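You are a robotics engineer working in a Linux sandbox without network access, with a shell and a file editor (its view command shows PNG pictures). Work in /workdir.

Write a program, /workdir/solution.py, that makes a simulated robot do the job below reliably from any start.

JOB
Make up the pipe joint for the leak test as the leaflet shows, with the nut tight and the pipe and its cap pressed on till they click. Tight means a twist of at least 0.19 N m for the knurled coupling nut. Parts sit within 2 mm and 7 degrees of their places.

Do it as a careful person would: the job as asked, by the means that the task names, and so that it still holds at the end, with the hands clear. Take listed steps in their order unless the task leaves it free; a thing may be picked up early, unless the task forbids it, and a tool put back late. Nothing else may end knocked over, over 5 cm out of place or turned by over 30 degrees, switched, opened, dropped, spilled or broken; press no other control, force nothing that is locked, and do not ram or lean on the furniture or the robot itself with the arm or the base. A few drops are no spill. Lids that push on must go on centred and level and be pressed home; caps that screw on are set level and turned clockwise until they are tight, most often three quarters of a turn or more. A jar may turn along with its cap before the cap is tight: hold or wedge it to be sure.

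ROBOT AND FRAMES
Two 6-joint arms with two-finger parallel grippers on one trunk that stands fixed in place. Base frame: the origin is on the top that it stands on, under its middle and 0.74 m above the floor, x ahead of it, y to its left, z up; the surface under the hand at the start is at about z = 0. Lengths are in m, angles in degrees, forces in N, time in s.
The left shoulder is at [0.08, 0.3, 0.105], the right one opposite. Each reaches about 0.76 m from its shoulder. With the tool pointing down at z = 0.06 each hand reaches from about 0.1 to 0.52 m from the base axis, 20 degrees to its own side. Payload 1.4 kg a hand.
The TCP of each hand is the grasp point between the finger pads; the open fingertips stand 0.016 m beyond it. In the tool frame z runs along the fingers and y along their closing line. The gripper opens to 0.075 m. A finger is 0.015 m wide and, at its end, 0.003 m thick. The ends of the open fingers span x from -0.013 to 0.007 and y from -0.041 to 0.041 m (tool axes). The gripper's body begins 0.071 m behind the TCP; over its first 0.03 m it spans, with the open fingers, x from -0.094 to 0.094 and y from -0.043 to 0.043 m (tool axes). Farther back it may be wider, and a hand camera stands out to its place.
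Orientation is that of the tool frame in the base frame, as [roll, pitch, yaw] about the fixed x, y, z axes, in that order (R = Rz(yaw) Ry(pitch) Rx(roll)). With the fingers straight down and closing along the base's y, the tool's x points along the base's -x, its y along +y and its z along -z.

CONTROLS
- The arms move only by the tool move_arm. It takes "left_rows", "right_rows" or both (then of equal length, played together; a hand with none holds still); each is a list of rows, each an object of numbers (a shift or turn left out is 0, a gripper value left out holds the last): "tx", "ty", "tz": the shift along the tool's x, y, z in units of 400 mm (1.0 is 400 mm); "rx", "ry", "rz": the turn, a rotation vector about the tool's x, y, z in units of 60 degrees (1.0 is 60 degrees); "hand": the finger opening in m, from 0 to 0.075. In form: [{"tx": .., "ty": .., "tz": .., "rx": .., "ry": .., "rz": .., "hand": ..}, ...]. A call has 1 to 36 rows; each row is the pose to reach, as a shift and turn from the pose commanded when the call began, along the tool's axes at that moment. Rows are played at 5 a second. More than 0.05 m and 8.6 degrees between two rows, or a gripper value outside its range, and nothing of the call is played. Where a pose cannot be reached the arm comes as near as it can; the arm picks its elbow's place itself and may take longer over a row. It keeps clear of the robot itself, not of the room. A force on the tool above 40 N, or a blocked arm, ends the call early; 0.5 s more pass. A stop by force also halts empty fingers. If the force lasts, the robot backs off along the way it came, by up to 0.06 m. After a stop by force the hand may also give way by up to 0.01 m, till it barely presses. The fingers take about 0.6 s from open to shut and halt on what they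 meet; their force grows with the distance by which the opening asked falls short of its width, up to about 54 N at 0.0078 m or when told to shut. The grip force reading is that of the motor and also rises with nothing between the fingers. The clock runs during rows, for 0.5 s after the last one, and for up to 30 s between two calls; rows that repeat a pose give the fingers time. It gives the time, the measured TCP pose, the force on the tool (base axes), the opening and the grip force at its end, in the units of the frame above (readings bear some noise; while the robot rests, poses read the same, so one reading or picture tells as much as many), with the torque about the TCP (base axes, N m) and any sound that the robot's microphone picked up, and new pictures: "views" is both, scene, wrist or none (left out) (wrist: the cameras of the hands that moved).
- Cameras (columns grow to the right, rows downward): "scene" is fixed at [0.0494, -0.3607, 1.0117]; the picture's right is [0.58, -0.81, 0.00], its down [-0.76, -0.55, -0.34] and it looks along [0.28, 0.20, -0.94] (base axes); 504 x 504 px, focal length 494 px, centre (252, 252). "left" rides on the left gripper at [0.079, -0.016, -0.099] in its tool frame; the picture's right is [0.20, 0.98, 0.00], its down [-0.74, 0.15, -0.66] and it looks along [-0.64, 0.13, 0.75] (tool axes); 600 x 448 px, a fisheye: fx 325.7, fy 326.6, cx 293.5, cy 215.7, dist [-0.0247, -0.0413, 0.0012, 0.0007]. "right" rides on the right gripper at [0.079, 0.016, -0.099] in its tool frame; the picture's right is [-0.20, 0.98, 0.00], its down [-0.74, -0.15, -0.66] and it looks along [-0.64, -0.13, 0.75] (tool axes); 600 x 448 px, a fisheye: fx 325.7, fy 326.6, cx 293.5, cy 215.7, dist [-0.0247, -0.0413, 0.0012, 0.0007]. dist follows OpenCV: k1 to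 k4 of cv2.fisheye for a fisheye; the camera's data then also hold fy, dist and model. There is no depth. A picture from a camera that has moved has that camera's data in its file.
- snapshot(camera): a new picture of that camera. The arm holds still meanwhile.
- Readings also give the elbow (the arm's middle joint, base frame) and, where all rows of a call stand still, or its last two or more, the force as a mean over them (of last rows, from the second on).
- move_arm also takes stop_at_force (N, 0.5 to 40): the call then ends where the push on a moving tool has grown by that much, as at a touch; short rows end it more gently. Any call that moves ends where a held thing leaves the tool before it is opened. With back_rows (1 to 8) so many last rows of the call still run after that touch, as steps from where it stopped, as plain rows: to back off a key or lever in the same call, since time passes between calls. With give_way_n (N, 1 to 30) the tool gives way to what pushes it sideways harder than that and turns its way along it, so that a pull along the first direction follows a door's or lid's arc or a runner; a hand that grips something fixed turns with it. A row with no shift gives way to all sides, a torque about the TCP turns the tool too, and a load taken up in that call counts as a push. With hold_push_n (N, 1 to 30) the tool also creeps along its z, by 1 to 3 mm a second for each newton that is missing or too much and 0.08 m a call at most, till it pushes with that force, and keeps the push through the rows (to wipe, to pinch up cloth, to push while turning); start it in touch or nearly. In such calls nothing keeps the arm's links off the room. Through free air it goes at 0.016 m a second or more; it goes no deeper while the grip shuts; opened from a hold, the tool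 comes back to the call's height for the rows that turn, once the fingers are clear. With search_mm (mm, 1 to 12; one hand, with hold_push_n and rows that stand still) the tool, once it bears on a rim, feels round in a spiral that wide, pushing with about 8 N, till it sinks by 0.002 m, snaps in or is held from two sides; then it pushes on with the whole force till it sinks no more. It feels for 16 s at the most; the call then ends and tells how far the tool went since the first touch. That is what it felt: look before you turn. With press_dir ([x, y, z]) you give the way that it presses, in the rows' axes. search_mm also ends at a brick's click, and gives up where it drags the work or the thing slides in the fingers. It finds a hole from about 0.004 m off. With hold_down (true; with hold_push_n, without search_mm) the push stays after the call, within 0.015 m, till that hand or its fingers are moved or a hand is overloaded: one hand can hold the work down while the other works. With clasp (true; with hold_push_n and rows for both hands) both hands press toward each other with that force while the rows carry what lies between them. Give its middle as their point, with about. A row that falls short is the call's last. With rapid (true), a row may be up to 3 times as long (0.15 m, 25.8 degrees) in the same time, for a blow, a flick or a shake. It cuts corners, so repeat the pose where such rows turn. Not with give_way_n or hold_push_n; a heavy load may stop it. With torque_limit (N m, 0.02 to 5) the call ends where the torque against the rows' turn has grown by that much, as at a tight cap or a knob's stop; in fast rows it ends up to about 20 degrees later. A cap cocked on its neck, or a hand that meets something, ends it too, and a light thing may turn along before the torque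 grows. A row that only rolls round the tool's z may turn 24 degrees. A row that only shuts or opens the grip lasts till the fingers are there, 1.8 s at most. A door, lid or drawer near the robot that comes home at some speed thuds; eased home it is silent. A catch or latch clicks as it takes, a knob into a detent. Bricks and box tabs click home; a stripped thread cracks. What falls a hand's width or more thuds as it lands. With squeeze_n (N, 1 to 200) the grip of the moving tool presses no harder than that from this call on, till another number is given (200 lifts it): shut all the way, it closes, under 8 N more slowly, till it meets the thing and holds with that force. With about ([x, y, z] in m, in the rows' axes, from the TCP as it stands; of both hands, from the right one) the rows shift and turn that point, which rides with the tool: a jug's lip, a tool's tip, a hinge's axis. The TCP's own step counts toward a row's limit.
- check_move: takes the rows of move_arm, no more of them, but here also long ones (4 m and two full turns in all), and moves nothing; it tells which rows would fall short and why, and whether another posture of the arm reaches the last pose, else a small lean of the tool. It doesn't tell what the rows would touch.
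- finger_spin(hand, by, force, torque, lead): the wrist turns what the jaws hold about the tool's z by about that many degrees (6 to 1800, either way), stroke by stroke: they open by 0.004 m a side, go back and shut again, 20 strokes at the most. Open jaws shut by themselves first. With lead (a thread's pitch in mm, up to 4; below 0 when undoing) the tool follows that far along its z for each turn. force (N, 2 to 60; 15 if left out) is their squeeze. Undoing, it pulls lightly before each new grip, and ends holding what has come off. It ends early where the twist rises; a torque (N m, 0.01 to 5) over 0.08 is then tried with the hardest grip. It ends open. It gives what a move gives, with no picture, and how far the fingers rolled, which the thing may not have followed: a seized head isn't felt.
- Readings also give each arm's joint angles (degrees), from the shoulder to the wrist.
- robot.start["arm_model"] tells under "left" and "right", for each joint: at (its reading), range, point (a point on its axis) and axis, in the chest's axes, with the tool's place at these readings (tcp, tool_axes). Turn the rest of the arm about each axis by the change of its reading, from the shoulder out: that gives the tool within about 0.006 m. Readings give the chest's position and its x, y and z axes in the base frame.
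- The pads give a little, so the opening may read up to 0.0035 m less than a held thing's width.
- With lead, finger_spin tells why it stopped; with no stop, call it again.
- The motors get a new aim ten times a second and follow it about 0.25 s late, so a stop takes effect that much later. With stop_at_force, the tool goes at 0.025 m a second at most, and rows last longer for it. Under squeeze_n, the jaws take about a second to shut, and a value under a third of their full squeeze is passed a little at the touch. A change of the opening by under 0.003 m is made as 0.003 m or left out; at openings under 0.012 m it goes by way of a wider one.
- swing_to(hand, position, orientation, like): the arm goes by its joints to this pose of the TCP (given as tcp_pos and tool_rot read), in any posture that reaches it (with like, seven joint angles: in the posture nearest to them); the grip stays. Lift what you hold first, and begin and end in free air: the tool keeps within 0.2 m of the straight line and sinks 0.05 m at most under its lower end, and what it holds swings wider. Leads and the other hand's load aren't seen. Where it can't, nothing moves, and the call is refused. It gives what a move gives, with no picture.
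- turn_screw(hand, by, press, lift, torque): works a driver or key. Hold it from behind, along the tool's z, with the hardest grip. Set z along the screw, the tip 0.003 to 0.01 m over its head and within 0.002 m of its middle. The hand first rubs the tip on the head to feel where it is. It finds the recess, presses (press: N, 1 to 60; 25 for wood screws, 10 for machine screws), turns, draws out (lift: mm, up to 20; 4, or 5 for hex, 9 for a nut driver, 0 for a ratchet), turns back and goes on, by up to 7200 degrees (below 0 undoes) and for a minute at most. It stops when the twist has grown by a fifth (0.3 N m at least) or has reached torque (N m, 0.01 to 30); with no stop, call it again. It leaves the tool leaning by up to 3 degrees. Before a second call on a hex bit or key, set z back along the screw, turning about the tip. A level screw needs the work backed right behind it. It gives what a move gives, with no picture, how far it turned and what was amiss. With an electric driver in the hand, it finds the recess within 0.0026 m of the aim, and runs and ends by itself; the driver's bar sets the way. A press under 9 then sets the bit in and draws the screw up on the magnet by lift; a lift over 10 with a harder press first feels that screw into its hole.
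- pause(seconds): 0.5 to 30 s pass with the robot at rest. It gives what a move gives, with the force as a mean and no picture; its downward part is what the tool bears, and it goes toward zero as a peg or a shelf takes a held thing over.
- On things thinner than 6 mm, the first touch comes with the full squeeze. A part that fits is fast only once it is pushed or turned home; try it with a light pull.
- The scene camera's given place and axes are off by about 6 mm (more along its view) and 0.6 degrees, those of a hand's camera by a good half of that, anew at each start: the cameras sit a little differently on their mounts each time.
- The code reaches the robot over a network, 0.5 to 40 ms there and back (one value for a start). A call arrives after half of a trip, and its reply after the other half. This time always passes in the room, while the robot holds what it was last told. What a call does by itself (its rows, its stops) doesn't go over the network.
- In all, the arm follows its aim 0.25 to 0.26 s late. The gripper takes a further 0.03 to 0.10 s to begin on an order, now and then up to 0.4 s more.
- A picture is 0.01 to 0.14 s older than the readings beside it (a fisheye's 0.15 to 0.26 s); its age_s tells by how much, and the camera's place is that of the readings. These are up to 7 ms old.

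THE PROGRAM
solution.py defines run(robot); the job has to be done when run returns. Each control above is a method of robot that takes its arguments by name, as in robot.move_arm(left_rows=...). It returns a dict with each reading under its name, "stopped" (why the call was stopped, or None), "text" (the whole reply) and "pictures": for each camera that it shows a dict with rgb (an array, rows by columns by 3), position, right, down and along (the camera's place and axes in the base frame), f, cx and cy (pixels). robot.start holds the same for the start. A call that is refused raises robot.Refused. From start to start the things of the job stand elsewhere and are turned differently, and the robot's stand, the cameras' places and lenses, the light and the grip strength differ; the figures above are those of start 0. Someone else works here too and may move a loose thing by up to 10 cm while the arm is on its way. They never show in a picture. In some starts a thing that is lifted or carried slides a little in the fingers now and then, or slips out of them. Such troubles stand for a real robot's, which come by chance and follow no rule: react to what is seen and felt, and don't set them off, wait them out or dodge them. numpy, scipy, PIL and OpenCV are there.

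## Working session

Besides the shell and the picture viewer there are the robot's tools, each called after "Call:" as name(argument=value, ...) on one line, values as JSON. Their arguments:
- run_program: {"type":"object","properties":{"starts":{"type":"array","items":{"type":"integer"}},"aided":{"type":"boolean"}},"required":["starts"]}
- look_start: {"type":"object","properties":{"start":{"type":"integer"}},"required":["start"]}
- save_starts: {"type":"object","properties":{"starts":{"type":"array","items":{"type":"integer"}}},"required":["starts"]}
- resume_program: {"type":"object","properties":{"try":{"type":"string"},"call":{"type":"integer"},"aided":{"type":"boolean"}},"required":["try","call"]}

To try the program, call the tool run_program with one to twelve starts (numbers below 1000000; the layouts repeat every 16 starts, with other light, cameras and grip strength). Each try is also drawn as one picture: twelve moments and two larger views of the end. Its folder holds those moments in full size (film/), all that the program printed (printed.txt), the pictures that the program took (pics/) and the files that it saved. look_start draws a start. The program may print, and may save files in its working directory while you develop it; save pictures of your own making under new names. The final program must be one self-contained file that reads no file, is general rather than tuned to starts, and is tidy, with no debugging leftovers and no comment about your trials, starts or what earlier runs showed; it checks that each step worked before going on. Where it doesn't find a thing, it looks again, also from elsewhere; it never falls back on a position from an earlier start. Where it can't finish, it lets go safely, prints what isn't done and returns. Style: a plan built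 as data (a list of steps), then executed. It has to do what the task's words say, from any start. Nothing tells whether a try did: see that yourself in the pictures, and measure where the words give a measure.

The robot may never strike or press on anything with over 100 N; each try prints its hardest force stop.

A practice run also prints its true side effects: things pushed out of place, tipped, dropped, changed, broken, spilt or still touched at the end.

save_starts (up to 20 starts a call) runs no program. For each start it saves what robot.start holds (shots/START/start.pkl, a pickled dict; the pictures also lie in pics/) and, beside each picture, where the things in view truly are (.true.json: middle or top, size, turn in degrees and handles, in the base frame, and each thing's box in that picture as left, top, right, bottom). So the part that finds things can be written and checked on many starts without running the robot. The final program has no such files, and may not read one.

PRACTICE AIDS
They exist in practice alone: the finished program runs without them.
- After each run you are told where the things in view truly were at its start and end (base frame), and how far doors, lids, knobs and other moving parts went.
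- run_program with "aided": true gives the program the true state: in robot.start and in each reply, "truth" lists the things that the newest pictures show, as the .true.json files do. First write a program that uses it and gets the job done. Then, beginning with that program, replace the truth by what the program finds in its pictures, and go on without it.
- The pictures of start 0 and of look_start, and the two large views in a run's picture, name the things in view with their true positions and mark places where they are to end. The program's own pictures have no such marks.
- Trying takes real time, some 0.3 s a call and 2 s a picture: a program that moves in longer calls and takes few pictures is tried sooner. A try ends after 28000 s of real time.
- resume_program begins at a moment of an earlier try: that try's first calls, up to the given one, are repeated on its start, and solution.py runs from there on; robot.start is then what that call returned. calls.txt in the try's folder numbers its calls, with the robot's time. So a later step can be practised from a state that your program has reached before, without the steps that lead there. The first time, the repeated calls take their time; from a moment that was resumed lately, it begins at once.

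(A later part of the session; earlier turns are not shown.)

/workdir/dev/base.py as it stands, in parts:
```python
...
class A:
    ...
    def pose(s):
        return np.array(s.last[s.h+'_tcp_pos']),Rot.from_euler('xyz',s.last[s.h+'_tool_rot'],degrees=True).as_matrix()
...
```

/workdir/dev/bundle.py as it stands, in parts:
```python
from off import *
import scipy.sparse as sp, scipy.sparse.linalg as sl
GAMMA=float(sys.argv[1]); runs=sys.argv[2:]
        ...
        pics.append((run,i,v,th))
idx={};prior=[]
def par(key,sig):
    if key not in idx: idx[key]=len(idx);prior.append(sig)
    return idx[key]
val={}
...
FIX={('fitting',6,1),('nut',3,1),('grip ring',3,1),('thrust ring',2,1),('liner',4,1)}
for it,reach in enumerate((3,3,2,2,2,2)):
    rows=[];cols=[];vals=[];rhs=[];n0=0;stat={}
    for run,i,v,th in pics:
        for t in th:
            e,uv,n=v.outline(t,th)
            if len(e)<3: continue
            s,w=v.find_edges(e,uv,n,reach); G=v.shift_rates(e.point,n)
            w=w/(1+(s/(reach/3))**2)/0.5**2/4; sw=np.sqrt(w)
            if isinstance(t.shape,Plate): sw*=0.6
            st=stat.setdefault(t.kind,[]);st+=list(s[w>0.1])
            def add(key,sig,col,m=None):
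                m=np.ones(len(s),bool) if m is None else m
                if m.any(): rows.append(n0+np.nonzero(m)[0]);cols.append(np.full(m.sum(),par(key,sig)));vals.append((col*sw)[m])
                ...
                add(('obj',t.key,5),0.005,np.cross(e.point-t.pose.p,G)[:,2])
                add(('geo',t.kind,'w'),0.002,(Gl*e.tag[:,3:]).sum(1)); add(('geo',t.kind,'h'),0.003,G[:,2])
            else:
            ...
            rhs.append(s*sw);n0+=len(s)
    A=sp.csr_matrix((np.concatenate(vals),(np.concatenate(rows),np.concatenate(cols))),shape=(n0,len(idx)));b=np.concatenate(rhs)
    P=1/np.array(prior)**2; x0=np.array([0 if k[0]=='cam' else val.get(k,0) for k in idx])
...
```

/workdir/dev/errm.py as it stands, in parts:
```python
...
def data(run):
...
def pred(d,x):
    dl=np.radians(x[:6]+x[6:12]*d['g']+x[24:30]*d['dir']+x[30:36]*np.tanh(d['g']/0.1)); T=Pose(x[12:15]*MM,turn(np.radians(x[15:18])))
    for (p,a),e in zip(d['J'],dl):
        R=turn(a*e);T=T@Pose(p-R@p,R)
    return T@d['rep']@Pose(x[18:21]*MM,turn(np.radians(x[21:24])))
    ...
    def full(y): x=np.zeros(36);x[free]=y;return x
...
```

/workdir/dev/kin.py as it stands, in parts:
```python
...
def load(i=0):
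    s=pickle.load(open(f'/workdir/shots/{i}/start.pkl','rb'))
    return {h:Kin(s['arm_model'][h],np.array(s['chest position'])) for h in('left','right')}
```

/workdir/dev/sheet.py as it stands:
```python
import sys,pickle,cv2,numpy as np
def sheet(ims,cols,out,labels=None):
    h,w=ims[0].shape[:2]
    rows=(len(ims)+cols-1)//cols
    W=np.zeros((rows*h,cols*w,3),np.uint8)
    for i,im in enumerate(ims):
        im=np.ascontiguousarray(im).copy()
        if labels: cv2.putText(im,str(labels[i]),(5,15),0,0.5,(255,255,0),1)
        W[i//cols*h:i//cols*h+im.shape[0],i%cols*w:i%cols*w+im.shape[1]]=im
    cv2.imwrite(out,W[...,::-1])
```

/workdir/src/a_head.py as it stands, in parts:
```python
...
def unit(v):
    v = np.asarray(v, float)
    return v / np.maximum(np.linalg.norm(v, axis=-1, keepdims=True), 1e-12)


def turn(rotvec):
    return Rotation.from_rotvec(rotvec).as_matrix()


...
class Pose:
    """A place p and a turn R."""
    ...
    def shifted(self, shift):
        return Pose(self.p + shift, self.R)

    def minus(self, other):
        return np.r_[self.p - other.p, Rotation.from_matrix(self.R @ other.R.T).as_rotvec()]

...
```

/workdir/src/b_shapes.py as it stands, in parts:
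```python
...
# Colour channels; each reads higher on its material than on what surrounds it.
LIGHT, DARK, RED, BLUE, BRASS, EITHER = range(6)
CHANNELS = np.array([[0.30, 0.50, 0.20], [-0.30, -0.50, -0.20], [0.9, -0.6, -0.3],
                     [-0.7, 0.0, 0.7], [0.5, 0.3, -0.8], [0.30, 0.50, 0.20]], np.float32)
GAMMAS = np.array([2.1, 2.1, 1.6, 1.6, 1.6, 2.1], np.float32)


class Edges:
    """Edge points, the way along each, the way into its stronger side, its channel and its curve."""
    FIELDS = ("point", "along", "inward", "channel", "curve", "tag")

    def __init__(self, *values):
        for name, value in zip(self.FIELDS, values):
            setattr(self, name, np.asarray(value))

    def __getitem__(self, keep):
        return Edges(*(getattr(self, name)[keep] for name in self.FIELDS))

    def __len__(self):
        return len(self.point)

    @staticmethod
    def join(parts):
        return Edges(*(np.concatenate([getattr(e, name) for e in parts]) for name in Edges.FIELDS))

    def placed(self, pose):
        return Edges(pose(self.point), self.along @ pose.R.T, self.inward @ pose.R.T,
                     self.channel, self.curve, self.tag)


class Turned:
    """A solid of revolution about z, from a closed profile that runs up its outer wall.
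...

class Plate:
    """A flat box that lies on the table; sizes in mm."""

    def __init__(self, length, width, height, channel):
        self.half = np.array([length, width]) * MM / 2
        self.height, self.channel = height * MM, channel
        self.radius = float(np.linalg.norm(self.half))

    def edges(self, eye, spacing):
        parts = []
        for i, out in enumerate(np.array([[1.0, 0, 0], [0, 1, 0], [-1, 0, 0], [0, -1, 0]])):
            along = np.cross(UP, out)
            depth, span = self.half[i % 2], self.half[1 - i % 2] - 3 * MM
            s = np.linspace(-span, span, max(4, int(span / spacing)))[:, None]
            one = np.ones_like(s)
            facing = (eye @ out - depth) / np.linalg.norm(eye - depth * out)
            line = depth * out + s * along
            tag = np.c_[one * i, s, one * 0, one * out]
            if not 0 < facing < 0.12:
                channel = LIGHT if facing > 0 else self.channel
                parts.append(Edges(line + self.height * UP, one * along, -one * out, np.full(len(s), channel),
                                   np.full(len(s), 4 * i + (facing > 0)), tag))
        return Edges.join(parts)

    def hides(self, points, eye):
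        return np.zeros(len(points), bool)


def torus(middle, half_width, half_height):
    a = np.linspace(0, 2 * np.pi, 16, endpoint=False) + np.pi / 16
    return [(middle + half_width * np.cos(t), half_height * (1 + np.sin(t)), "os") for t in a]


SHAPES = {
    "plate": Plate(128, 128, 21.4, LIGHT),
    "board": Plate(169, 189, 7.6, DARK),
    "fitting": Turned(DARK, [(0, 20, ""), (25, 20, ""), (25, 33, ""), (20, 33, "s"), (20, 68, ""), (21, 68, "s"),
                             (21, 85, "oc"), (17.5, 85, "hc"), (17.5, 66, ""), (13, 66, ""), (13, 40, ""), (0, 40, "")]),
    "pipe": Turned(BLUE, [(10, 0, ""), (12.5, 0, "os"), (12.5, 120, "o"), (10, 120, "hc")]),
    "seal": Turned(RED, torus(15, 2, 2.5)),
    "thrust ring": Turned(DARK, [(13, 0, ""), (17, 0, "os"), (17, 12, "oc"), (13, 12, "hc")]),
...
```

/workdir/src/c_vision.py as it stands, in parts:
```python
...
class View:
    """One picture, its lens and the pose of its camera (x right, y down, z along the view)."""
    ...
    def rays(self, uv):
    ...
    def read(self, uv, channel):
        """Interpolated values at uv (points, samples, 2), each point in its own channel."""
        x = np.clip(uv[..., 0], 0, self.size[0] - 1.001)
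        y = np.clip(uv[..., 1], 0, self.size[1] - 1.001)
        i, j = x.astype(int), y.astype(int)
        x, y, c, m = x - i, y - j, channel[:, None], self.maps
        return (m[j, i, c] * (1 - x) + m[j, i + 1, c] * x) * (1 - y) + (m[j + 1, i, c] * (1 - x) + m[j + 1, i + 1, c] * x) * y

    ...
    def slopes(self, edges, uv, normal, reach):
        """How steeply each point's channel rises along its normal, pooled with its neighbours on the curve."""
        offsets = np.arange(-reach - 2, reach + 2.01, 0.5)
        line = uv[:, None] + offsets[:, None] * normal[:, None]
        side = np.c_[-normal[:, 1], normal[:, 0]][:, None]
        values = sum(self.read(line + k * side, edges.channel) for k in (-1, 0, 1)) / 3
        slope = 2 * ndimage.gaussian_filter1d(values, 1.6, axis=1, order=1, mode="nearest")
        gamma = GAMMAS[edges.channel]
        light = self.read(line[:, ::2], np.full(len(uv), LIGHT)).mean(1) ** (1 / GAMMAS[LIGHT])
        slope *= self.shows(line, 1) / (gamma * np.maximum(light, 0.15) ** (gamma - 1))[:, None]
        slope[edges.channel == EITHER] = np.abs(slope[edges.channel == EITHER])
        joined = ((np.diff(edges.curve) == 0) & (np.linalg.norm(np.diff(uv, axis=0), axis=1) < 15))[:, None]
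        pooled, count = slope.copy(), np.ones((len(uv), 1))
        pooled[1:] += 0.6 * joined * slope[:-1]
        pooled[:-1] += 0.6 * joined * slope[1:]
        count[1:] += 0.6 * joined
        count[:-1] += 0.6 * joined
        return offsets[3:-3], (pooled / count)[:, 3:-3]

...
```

```bash
cd /workdir/dev; python3 - <<'E'
f='bundle.py';s=open(f).read()
s=s.replace("import scipy.sparse as sp","import errm\nimport scipy.sparse as sp")
s=s.replace("idx={};prior=[]","""KD={run:{d['i']:d for d in errm.data(run)} for run in runs}
KS=np.array([4]*6+[0,.3,.3,1,1,0]+[15]*3+[.3]*3+[3]*3+[.4]*3+[.2]*12)
idx={};prior=[]""")
s=s.replace("""            w=w/(1+(s/(reach/3))""","""            if isinstance(t.shape,Plate):
                off=np.array([val.get(('geo',t.kind,int(c) if t.kind=='plate' else int(c)%4),0) for c in e.curve])
                s=s-off*((G@t.pose.R)*e.tag[:,3:]).sum(1)
            w=w/(1+(s/(reach/3))""")
s=s.replace("""add(('geo',t.kind,'w'),0.002,(Gl*e.tag[:,3:]).sum(1));""","""add(('geo',t.kind,'w'),1e-6,(Gl*e.tag[:,3:]).sum(1)); cc=e.curve if t.kind=='plate' else e.curve%4; [add(('geo',t.kind,int(c)),0.002,(Gl*e.tag[:,3:]).sum(1),cc==c) for c in set(cc)];""")
s=s.replace("""    A=sp.csr_matrix(""","""    KE=[]
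    for run,i,v,th in pics:
        if i not in KD[run]: continue
        x=np.array([val.get(('kin',run,k),0.) for k in range(36)]);d=KD[run][i];pr=errm.pred(d,x);W=1/np.array([.0007]*3+[.003]*3)
        e=pr.minus(v.pose);KE.append((run,i,e*[1e3,1e3,1e3,57,57,57]))
        for k in range(6): rows.append([n0+k]);cols.append([par(('cam',run,i,k),1)]);vals.append([W[k]])
        for k in np.nonzero(KS)[0]:
            rows.append(n0+np.arange(6));cols.append([par(('kin',run,k),KS[k])]*6);vals.append(-W*errm.pred(d,x+0.01*np.eye(36)[k]).minus(pr)/0.01)
        rhs.append(W*e);n0+=6
    A=sp.csr_matrix(""")
s=s.replace("(3,3,2,2,2,2)","(3,3,3,2,2,2,2,2)")
s+="""
print({k[1:]:round(1000*v,2) for k,v in val.items() if k[0]=='geo' and k[1] in('plate','board')})
for run in runs:
    x=np.array([val.get(('kin',run,k),0.) for k in range(36)]);print(run,'rms',np.sqrt(np.mean([e**2 for r,i,e in KE if r==run],0)))
    print('    off',x[:6],'sag',x[6:12],'base',x[12:18],'\\n    mount',x[18:24],'dir',x[24:30],'play',x[30:])
for r,i,e in KE:
    if r=='004_start1' and i<15: print(i,e)
"""
open(f,'w').write(s)
E
R="003_start3 004_start1 004_start7 004_start10"; python3 bundle.py 1.1 $R | sed 's/np.float64//g'
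```

```text
{'plate': (0.25), 'fitting': (0.42), 'seal': (0.42), 'thrust ring': (0.32), 'grip ring': (0.15), 'liner': (0.2), 'board': (0.18), 'pipe': (0.24), 'nut': (0.21), 'cap': (0.18)}
plate [128. 128.] 21.65553418094463
board [169. 189.] 7.503492574604188
fitting (0.00,20.00,) (25.00,20.00,) (25.00,33.00,) (19.19,33.03,s) (20.07,68.00,) (21.74,68.03,s) (21.03,85.00,oc) (17.78,84.28,hc) (17.50,66.00,) (13.00,66.00,) (13.00,40.00,) (0.00,40.00,)
pipe (10.00,0.00,) (12.66,0.96,os) (12.62,119.71,o) (11.10,120.54,hc)
seal [(-0.12), (-0.16), (-0.08), (0.71)]
thrust ring (13.00,0.00,) (16.71,0.99,os) (16.83,11.95,oc) (13.12,11.43,hc)
grip ring (13.00,0.00,) (17.20,0.32,os) (17.22,3.28,os) (15.38,13.02,o) (12.69,13.00,hc)
liner (7.50,0.00,) (9.47,0.88,os) (9.90,24.99,) (10.31,24.02,os) (12.19,27.03,o) (7.16,27.14,hc)
nut (21.50,0.00,) (27.03,0.54,os) (27.26,33.61,os) (19.73,42.01,o) (13.47,41.97,hc) (13.30,38.00,) (21.50,28.00,)
cap (13.00,0.00,) (19.28,-0.05,os) (19.46,31.11,oc) (16.43,33.78,o) (5.17,34.37,bns) (4.13,45.16,on) (0.00,46.00,) (0.00,28.00,) (13.00,28.00,)
stand [('003_start3', array([-0.26,  0.  ])), ('004_start1', array([-0.41, -0.29])), ('004_start7', array([ 0.09, -0.17])), ('004_start10', array([-0.29, -0.1 ]))]
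{('plate', 'w'): (-0.0), ('plate', 0): (-0.36), ('plate', 8): (0.02), ('plate', 4): (-0.07), ('plate', 'h'): (0.26), ('board', 'w'): (0.0), ('board', 0): (0.47), ('board', 1): (-0.21), ('board', 'h'): (-0.1), ('plate', 13): (0.14), ('plate', 12): (-0.58), ('plate', 9): (0.3)}
003_start3 rms [0.67 0.29 0.34 0.07 0.08 0.06]
    off [-0.28 -1.07 -0.41  1.39 -1.03  1.08] sag [ 0.    0.11  0.11  0.22 -0.    0.  ] base [ 5.64 -1.48 -5.52 -0.05 -0.71  0.01] 
    mount [-2.25  2.45 -1.19 -0.04 -0.03  0.12] dir [-0.21 -0.11 -0.18 -0.1  -0.04 -0.06] play [ 0.   -0.   -0.    0.03 -0.    0.  ]
004_start1 rms [0.31 0.35 0.28 0.06 0.08 0.07]
    off [ 0.52 -0.19 -0.07  4.27  1.81 -4.  ] sag [0.   0.08 0.04 0.63 0.15 0.  ] base [19.88  3.64 -7.86 -0.24 -1.21  0.05] 
    mount [-3.14  0.56  1.26 -0.18 -0.1   0.02] dir [-0.13 -0.04 -0.02 -0.04 -0.03 -0.03] play [ 0.   -0.   -0.    0.04  0.06  0.  ]
004_start7 rms [0.38 0.31 0.32 0.09 0.11 0.08]
    off [ 0.39 -0.9  -0.25  0.85  1.33  0.21] sag [0.   0.11 0.08 0.41 0.34 0.  ] base [ 4.3   1.26 -2.87  0.12 -0.67  0.01] 
    mount [ 2.84 -0.7   1.77 -0.24 -0.1  -0.21] dir [-0.14 -0.1  -0.12 -0.15  0.   -0.03] play [ 0.   -0.07 -0.    0.01  0.13 -0.  ]
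004_start10 rms [0.38 0.36 0.25 0.07 0.09 0.09]
    off [ 0.08 -0.63  0.17  4.97  0.43  2.4 ] sag [0.   0.09 0.05 0.68 0.24 0.  ] base [23.71 -1.03 -5.07 -0.08 -0.75  0.05] 
    mount [ 0.65  1.19 -3.78 -0.31 -0.31 -0.29] dir [-0.14 -0.05 -0.02 -0.04 -0.03 -0.05] play [ 0.   -0.    0.    0.04  0.09  0.  ]
1 [-0.25  0.06 -0.16 -0.03  0.12  0.05]
2 [ 0.07  0.12 -0.09 -0.    0.02  0.02]
3 [-0.9  -0.7   0.65  0.01  0.1  -0.  ]
4 [ 0.08  0.    0.2  -0.01  0.08 -0.02]
5 [ 0.14 -0.22  0.65  0.01  0.09 -0.07]
6 [ 0.25 -0.16 -0.17 -0.05  0.07 -0.04]
7 [-0.13  0.11  0.19  0.02  0.06  0.02]
8 [ 0.15 -0.05 -0.05 -0.02  0.09 -0.02]
9 [-0.06  0.11  0.05  0.01  0.12 -0.  ]
10 [0.01 0.38 0.2  0.02 0.08 0.02]
11 [-0.09  0.09  0.1   0.    0.03  0.03]
12 [ 0.06  0.08 -0.4  -0.05 -0.08  0.04]
13 [-0.15 -0.94  0.4   0.08 -0.13 -0.18]
14 [ 0.23  0.23 -0.04 -0.01  0.07  0.01]
```

Call:
save_starts(starts=[16,17,18,19,20,21,22,23,24,25,26,27,28,29,30,31,32,33,34,35])

```text
shots/16: start.pkl, pics/000_scene.true.json, pics/000_right.true.json, pics/000_left.true.json
shots/17: start.pkl, pics/000_scene.true.json, pics/000_right.true.json, pics/000_left.true.json
shots/18: start.pkl, pics/000_scene.true.json, pics/000_right.true.json, pics/000_left.true.json
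shots/19: start.pkl, pics/000_scene.true.json, pics/000_right.true.json, pics/000_left.true.json
shots/20: start.pkl, pics/000_scene.true.json, pics/000_right.true.json, pics/000_left.true.json
shots/21: start.pkl, pics/000_scene.true.json, pics/000_right.true.json, pics/000_left.true.json
shots/22: start.pkl, pics/000_scene.true.json, pics/000_right.true.json, pics/000_left.true.json
shots/23: start.pkl, pics/000_scene.true.json, pics/000_right.true.json, pics/000_left.true.json
shots/24: start.pkl, pics/000_scene.true.json, pics/000_right.true.json, pics/000_left.true.json
shots/25: start.pkl, pics/000_scene.true.json, pics/000_right.true.json, pics/000_left.true.json
shots/26: start.pkl, pics/000_scene.true.json, pics/000_right.true.json, pics/000_left.true.json
shots/27: start.pkl, pics/000_scene.true.json, pics/000_right.true.json, pics/000_left.true.json
shots/28: start.pkl, pics/000_scene.true.json, pics/000_right.true.json, pics/000_left.true.json
shots/29: start.pkl, pics/000_scene.true.json, pics/000_right.true.json, pics/000_left.true.json
shots/30: start.pkl, pics/000_scene.true.json, pics/000_right.true.json, pics/000_left.true.json
shots/31: start.pkl, pics/000_scene.true.json, pics/000_right.true.json, pics/000_left.true.json
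shots/32: start.pkl, pics/000_scene.true.json, pics/000_right.true.json, pics/000_left.true.json
shots/33: start.pkl, pics/000_scene.true.json, pics/000_right.true.json, pics/000_left.true.json
shots/34: start.pkl, pics/000_scene.true.json, pics/000_right.true.json, pics/000_left.true.json
shots/35: start.pkl, pics/000_scene.true.json, pics/000_right.true.json, pics/000_left.true.json
```

```bash
cd /workdir/dev; python3 - <<'E'
from lib import *
from scipy.optimize import least_squares
import matplotlib
E
python3 - <<'E'
from lib import *
from scipy.optimize import least_squares
L=pickle.load(open('../runs/003_start3/log.pkl','rb'))
v=View(L[76][3]['pictures']['right']); MOUNT=Pose(np.array([79.5,16.3,-98.2])*MM,turn([-0.5148,-0.6325,1.6896]))
v.pose=MOUNT.shifted(np.array([0,-1.62,0])*MM)
lum=v.maps[...,0]
def cross(row,u0,sg):
    o=np.arange(0,12,.1);p=ndimage.map_coordinates(lum,[np.full(len(o),row),u0+sg*o],order=3)
    d=ndimage.gaussian_filter1d(p,8,order=1,mode='nearest');return u0+sg*o[d.argmax()]
out={}
for name,tip,rows in (('L',(211.3,187),(191,197,205,218)),('R',(386,156.5),(161,170,180,192))):
    for row in rows:
        seg=np.nonzero(lum[row,int(tip[0])-25:int(tip[0])+40]<0.2)[0]+int(tip[0])-25
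        seg=seg[np.abs(seg-tip[0])<(row-tip[1])+4]
        print(name,row,round(cross(row,seg.min()+1.5,-1),2),round(cross(row,seg.max()-1.5,1),2))
    o=np.arange(-6,6,.1);p=ndimage.map_coordinates(lum,[tip[1]+o,np.full(len(o),tip[0])],order=3);print(name,'tip',tip[1]+o[ndimage.gaussian_filter1d(p,8,order=1,mode='nearest').argmin()])
im=np.hstack([cv2.resize(v.rgb[180:230,185:235],None,fx=10,fy=10,interpolation=cv2.INTER_CUBIC),cv2.resize(v.rgb[150:200,375:425],None,fx=10,fy=10,interpolation=cv2.INTER_CUBIC)])
cv2.imwrite('/tmp/a.png',(255*(im/255.)**.6)[...,::-1])
E
```

```text
L 191 204.6 216.0
L 197 201.2 218.7
L 205 180.1 221.4
L 218 176.7 222.9
L tip 185.7
R 161 382.1 393.2
R 170 382.6 400.3
R 180 383.2 408.4
R 192 385.7 418.2
R tip 154.79999999999998Traceback (most recent call last):
  File "<stdin>", line 3, in <module>
ModuleNotFoundError: No module named 'matplotlib'
[ WARN:0@0.367] global loadsave.cpp:1063 imwrite_ Unsupported depth image for selected encoder is fallbacked to CV_8U.
```

View /tmp/a.png

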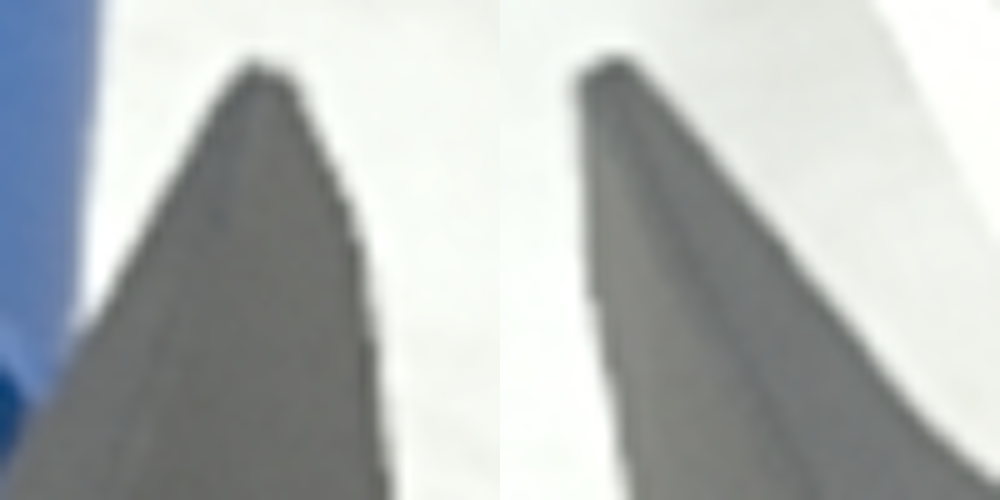

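```bash
cd /workdir/dev; python3 - <<'E'
from lib import *
L=pickle.load(open('../runs/003_start3/log.pkl','rb'))
v=View(L[76][3]['pictures']['right']); MOUNT=Pose(np.array([79.5,16.3,-98.2])*MM,turn([-0.5148,-0.6325,1.6896]))
v.pose=MOUNT.shifted(np.array([0,-1.62,0])*MM)
def bp(u,w,ax,val):
    r=v.rays(np.array([u,w]));return tuple(((v.pose.p+r*(val*MM-v.pose.p[ax])/r[ax])*1000).round(2).tolist())
print([bp(192.6,212,0,5),bp(207.7,185.7,0,5),bp(213.7,186.4,0,4),bp(218.7,197,1,-37.5),bp(221.2,204.5,1,-37.5),bp(222.9,218,1,-37.5)])
print([bp(383.2,180,0,-12),bp(382.2,164,0,-2),bp(382.1,155.8,0,4),bp(387.6,154.3,0,5),bp(408.4,180,0,5)])
E
cd ../src; python3 - <<'E'
f='b_shapes.py';s=open(f).read()
s=s.replace("LIGHT, DARK, RED, BLUE, BRASS, EITHER = range(6)","LIGHT, DARK, RED, BLUE, BRASS = range(5)").replace("[0.5, 0.3, -0.8], [0.30, 0.50, 0.20]]","[0.5, 0.3, -0.8]]").replace("1.6, 1.6, 1.6, 2.1]","1.6, 1.6, 1.6]")
s=s[:s.index("class Plate:")]+'''class Plate:
    """A flat box that lies on the table; sizes in mm."""

    def __init__(self, length, width, height, channel):
        self.half = np.array([length, width]) * MM / 2
        self.height, self.channel = height * MM, channel
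        self.radius = float(np.linalg.norm(self.half))

    def edges(self, eye, spacing):
        parts = []
        for i, out in enumerate(np.array([[1.0, 0, 0], [0, 1, 0], [-1, 0, 0], [0, -1, 0]])):
            along = np.cross(UP, out)
            depth, span = self.half[i % 2], self.half[1 - i % 2] - 3 * MM
            s = np.linspace(-span, span, max(4, int(span / spacing)))[:, None]
            one = np.ones_like(s)
            facing = (eye @ out - depth) / np.linalg.norm(eye - depth * out)
            if not -0.02 < facing < 0.12:
                near = facing > 0
                line = (depth + (0 if near else 0.3 * MM)) * out + s * along + self.height * UP
                parts.append(Edges(line, one * along, -one * out, np.full(len(s), LIGHT if near else self.channel),
                                   np.full(len(s), PLATE_CURVES + i), np.c_[one * i, s, one * 0, one * out]))
        return Edges.join(parts)

    def hides(self, points, eye):
        return np.zeros(len(points), bool)


class Stand:
    """The fitting on its plate."""

    def __init__(self, plate, fitting):
        self.plate, self.fitting = plate, fitting
        self.radius, self.height = plate.radius, fitting.height

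    def edges(self, eye, spacing):
        plate = self.plate.edges(eye, spacing)
        return Edges.join([plate[~self.fitting.hides(plate.point, eye)], self.fitting.edges(eye, spacing)])

    def hides(self, points, eye):
        return self.fitting.hides(points, eye)


class Fingertips:
    """The outlines of the two wide open fingertips as the hand's own camera sees them; mm in the tool frame."""

    def __init__(self, *outlines):
        parts = []
        for n, corners in enumerate(np.array(o) * MM for o in outlines):
            for i, (a, b) in enumerate(zip(corners[:-1], corners[1:])):
                count = max(1, int(np.linalg.norm((b - a)[1:]) / MM))
                points = a + (np.arange(count)[:, None] + 0.5) / count * (b - a)
                along = np.tile(unit(b - a), (count, 1))
                parts.append(Edges(points, along, np.cross(points - MOUNT.p, along), np.full(count, DARK),
                                   np.full(count, 10 * n + i), np.zeros((count, 6))))
        self.all = Edges.join(parts)
        self.radius = self.height = 0.04

    def edges(self, eye, spacing):
        return self.all

    def hides(self, points, eye):
        return np.zeros(len(points), bool)


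def torus(middle, half_width, half_height, lift):
    a = np.linspace(0, 2 * np.pi, 16, endpoint=False) + np.pi / 16
    return [(middle + half_width * np.cos(t), lift + half_height * np.sin(t), "os") for t in a]


MOUNT = Pose(np.array([79.5, 16.3, -98.2]) * MM, turn([-0.5148, -0.6325, 1.6896]))
FINGER_HULLS = [np.array(h) * MM for h in (
    [(7, 0, 17), (7, 3, 17), (-3, 0, 19), (-13, 0, 14), (-33, 0, -12), (7, 9, -12), (7, 0, -12)],
    [(7, 0, -11), (7, 9, -11), (-33, 0, -11), (-48, 0, -35), (-48, 0, -70), (8, 0, -70), (8, 29, -65), (6, 29, -46)])]
FITTING = Turned(DARK, [(0, 21, ""), (26, 21, ""), (26, 33, ""), (19.3, 33, "s"), (20.1, 68, ""), (21.6, 68, "s"),
                        (21.1, 85, "oc"), (17.8, 84.4, "hc"), (17.5, 66, ""), (13, 66, ""), (13, 40, ""), (0, 40, "")])
SHAPES = {
    "fingertips": Fingertips(LEFT_TIP, RIGHT_TIP),
    "stand": Stand(Plate(127.6, 127.6, 21.7, LIGHT), FITTING),
    "fitting": FITTING,
    "board": Plate(168.9, 188.9, 7.6, DARK),
    "pipe": Turned(BLUE, [(10.5, 0.5, ""), (12.6, 0.5, "os"), (12.6, 119.9, "o"), (10.9, 120.3, "hc")]),
    "seal": Turned(RED, torus(14.9, 1.9, 2.4, 3.0)),
    "thrust ring": Turned(DARK, [(13.1, 0.7, ""), (16.75, 0.7, "os"), (16.85, 11.95, "oc"), (13.1, 11.5, "hc")]),
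    "grip ring": Turned(LIGHT, [(12.7, 0.3, ""), (17.2, 0.3, "os"), (17.2, 3.4, "os"), (15.35, 13, "o"),
                                (12.7, 13, "hc")]),
    "liner": Turned(BRASS, [(7.2, 0.7, ""), (9.5, 0.7, "os"), (9.85, 25, ""), (12.2, 25, "s"), (12.2, 27, "o"),
                            (7.2, 27.1, "hc")]),
    "nut": Turned(BLUE, [(21.5, 0.5, ""), (27, 0.5, "os"), (27.2, 33.6, "os"), (19.7, 42, "o"), (13.5, 42, "hc"),
                         (13.5, 38, ""), (21.5, 28, "")]),
    "cap": Turned(DARK, [(13, 0, ""), (19.3, 0, "os"), (19.45, 31.1, "oc"), (16.4, 33.9, "o"), (4.8, 34.2, "bns"),
                         (4.1, 45.4, "on"), (0, 45.4, ""), (0, 28, ""), (13, 28, "")]),
}
'''
s=s.replace("\n\nclass Edges:","PLATE_CURVES = 1000\n\n\nclass Edges:",1).replace("np.float32)\nPLATE","np.float32)\nPLATE")
open(f,'w').write(s)
f='c_vision.py';s=open(f).read()
s=s.replace("        slope[edges.channel == EITHER] = np.abs(slope[edges.channel == EITHER])\n","")
open(f,'w').write(s)
E
grep -n "PLATE_CURVES = " -B3 -A3 b_shapes.py
```

```text
[(5.0, -43.67, 1.52), (5.0, -40.56, 19.16), (4.0, -37.92, 19.15), (-1.95, -37.5, 18.69), (-5.86, -37.5, 17.91), (-10.43, -37.5, 13.48)]
[(-12.0, 38.8, 24.62), (-2.0, 38.42, 23.18), (4.0, 38.07, 20.54), (5.0, 40.36, 19.53), (5.0, 43.88, -0.56)]
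7-CHANNELS = np.array([[0.30, 0.50, 0.20], [-0.30, -0.50, -0.20], [0.9, -0.6, -0.3],
8-                     [-0.7, 0.0, 0.7], [0.5, 0.3, -0.8]], np.float32)
9-GAMMAS = np.array([2.1, 2.1, 1.6, 1.6, 1.6], np.float32)
10:PLATE_CURVES = 1000
11-
12-
13-class Edges:
```

```bash
cd /workdir; ls; ls src dev runs; wc -l src/* dev/*.py; cat src/a_head.py
```

```text
dev
pics
runs
shots
solution.py
src
start0
dev:
base.py
bundle.py
cam.py
errm.py
fit_003_start3.pkl
fit_004_start1.pkl
fit_004_start10.pkl
fit_004_start7.pkl
fitb1.0_003_start3.pkl
fitb1.0_004_start1.pkl
fitb1.0_004_start10.pkl
fitb1.0_004_start7.pkl
fitb1.1_003_start3.pkl
fitb1.1_004_start1.pkl
fitb1.1_004_start10.pkl
fitb1.1_004_start7.pkl
fitb2.2_003_start3.pkl
fitb2.2_004_start1.pkl
fitb2.2_004_start10.pkl
fitb2.2_004_start7.pkl
kin.py
lib.py
o1.txt
o2.txt
off.py
sheet.py
t1.py

runs:
002_start1
003_start3
004_start1
004_start10
004_start7

src:
a_head.py
b_shapes.py
c_vision.py
   58 src/a_head.py
  226 src/b_shapes.py
  135 src/c_vision.py
   34 dev/base.py
  100 dev/bundle.py
   35 dev/cam.py
   43 dev/errm.py
   29 dev/kin.py
   29 dev/lib.py
   58 dev/off.py
   10 dev/sheet.py
   22 dev/t1.py
  779 total
import cv2
import numpy as np
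from scipy import ndimage
from scipy.spatial.transform import Rotation

MM = 0.001
UP = np.array([0.0, 0.0, 1.0])


# ---------------------------------------------------------------- geometry

def unit(v):
    v = np.asarray(v, float)
    return v / np.maximum(np.linalg.norm(v, axis=-1, keepdims=True), 1e-12)


def turn(rotvec):
    return Rotation.from_rotvec(rotvec).as_matrix()


def angle_between(a, b):
    return float(np.degrees(np.arccos(np.clip(unit(a) @ unit(b), -1, 1))))


def aligning(a, b):
    """The shortest turn that takes direction a to direction b."""
    return turn(unit(np.cross(a, b)) * np.radians(angle_between(a, b)))


class Pose:
    """A place p and a turn R."""

    def __init__(self, p=(0, 0, 0), R=None):
        self.p = np.array(p, float)
        self.R = np.eye(3) if R is None else np.array(R, float)

    def __matmul__(self, other):
        return Pose(self.R @ other.p + self.p, self.R @ other.R)

    def __call__(self, points):
        return np.asarray(points, float) @ self.R.T + self.p

    def inv(self):
        return Pose(-self.R.T @ self.p, self.R.T)

    def moved(self, step):
        """Shifted by step[:3] and turned about its own origin by step[3:], in the outer axes."""
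        return Pose(self.p + step[:3], turn(step[3:]) @ self.R)

    def shifted(self, shift):
        return Pose(self.p + shift, self.R)

    def minus(self, other):
        return np.r_[self.p - other.p, Rotation.from_matrix(self.R @ other.R.T).as_rotvec()]

    @property
    def axis(self):
        return self.R[:, 2]
```

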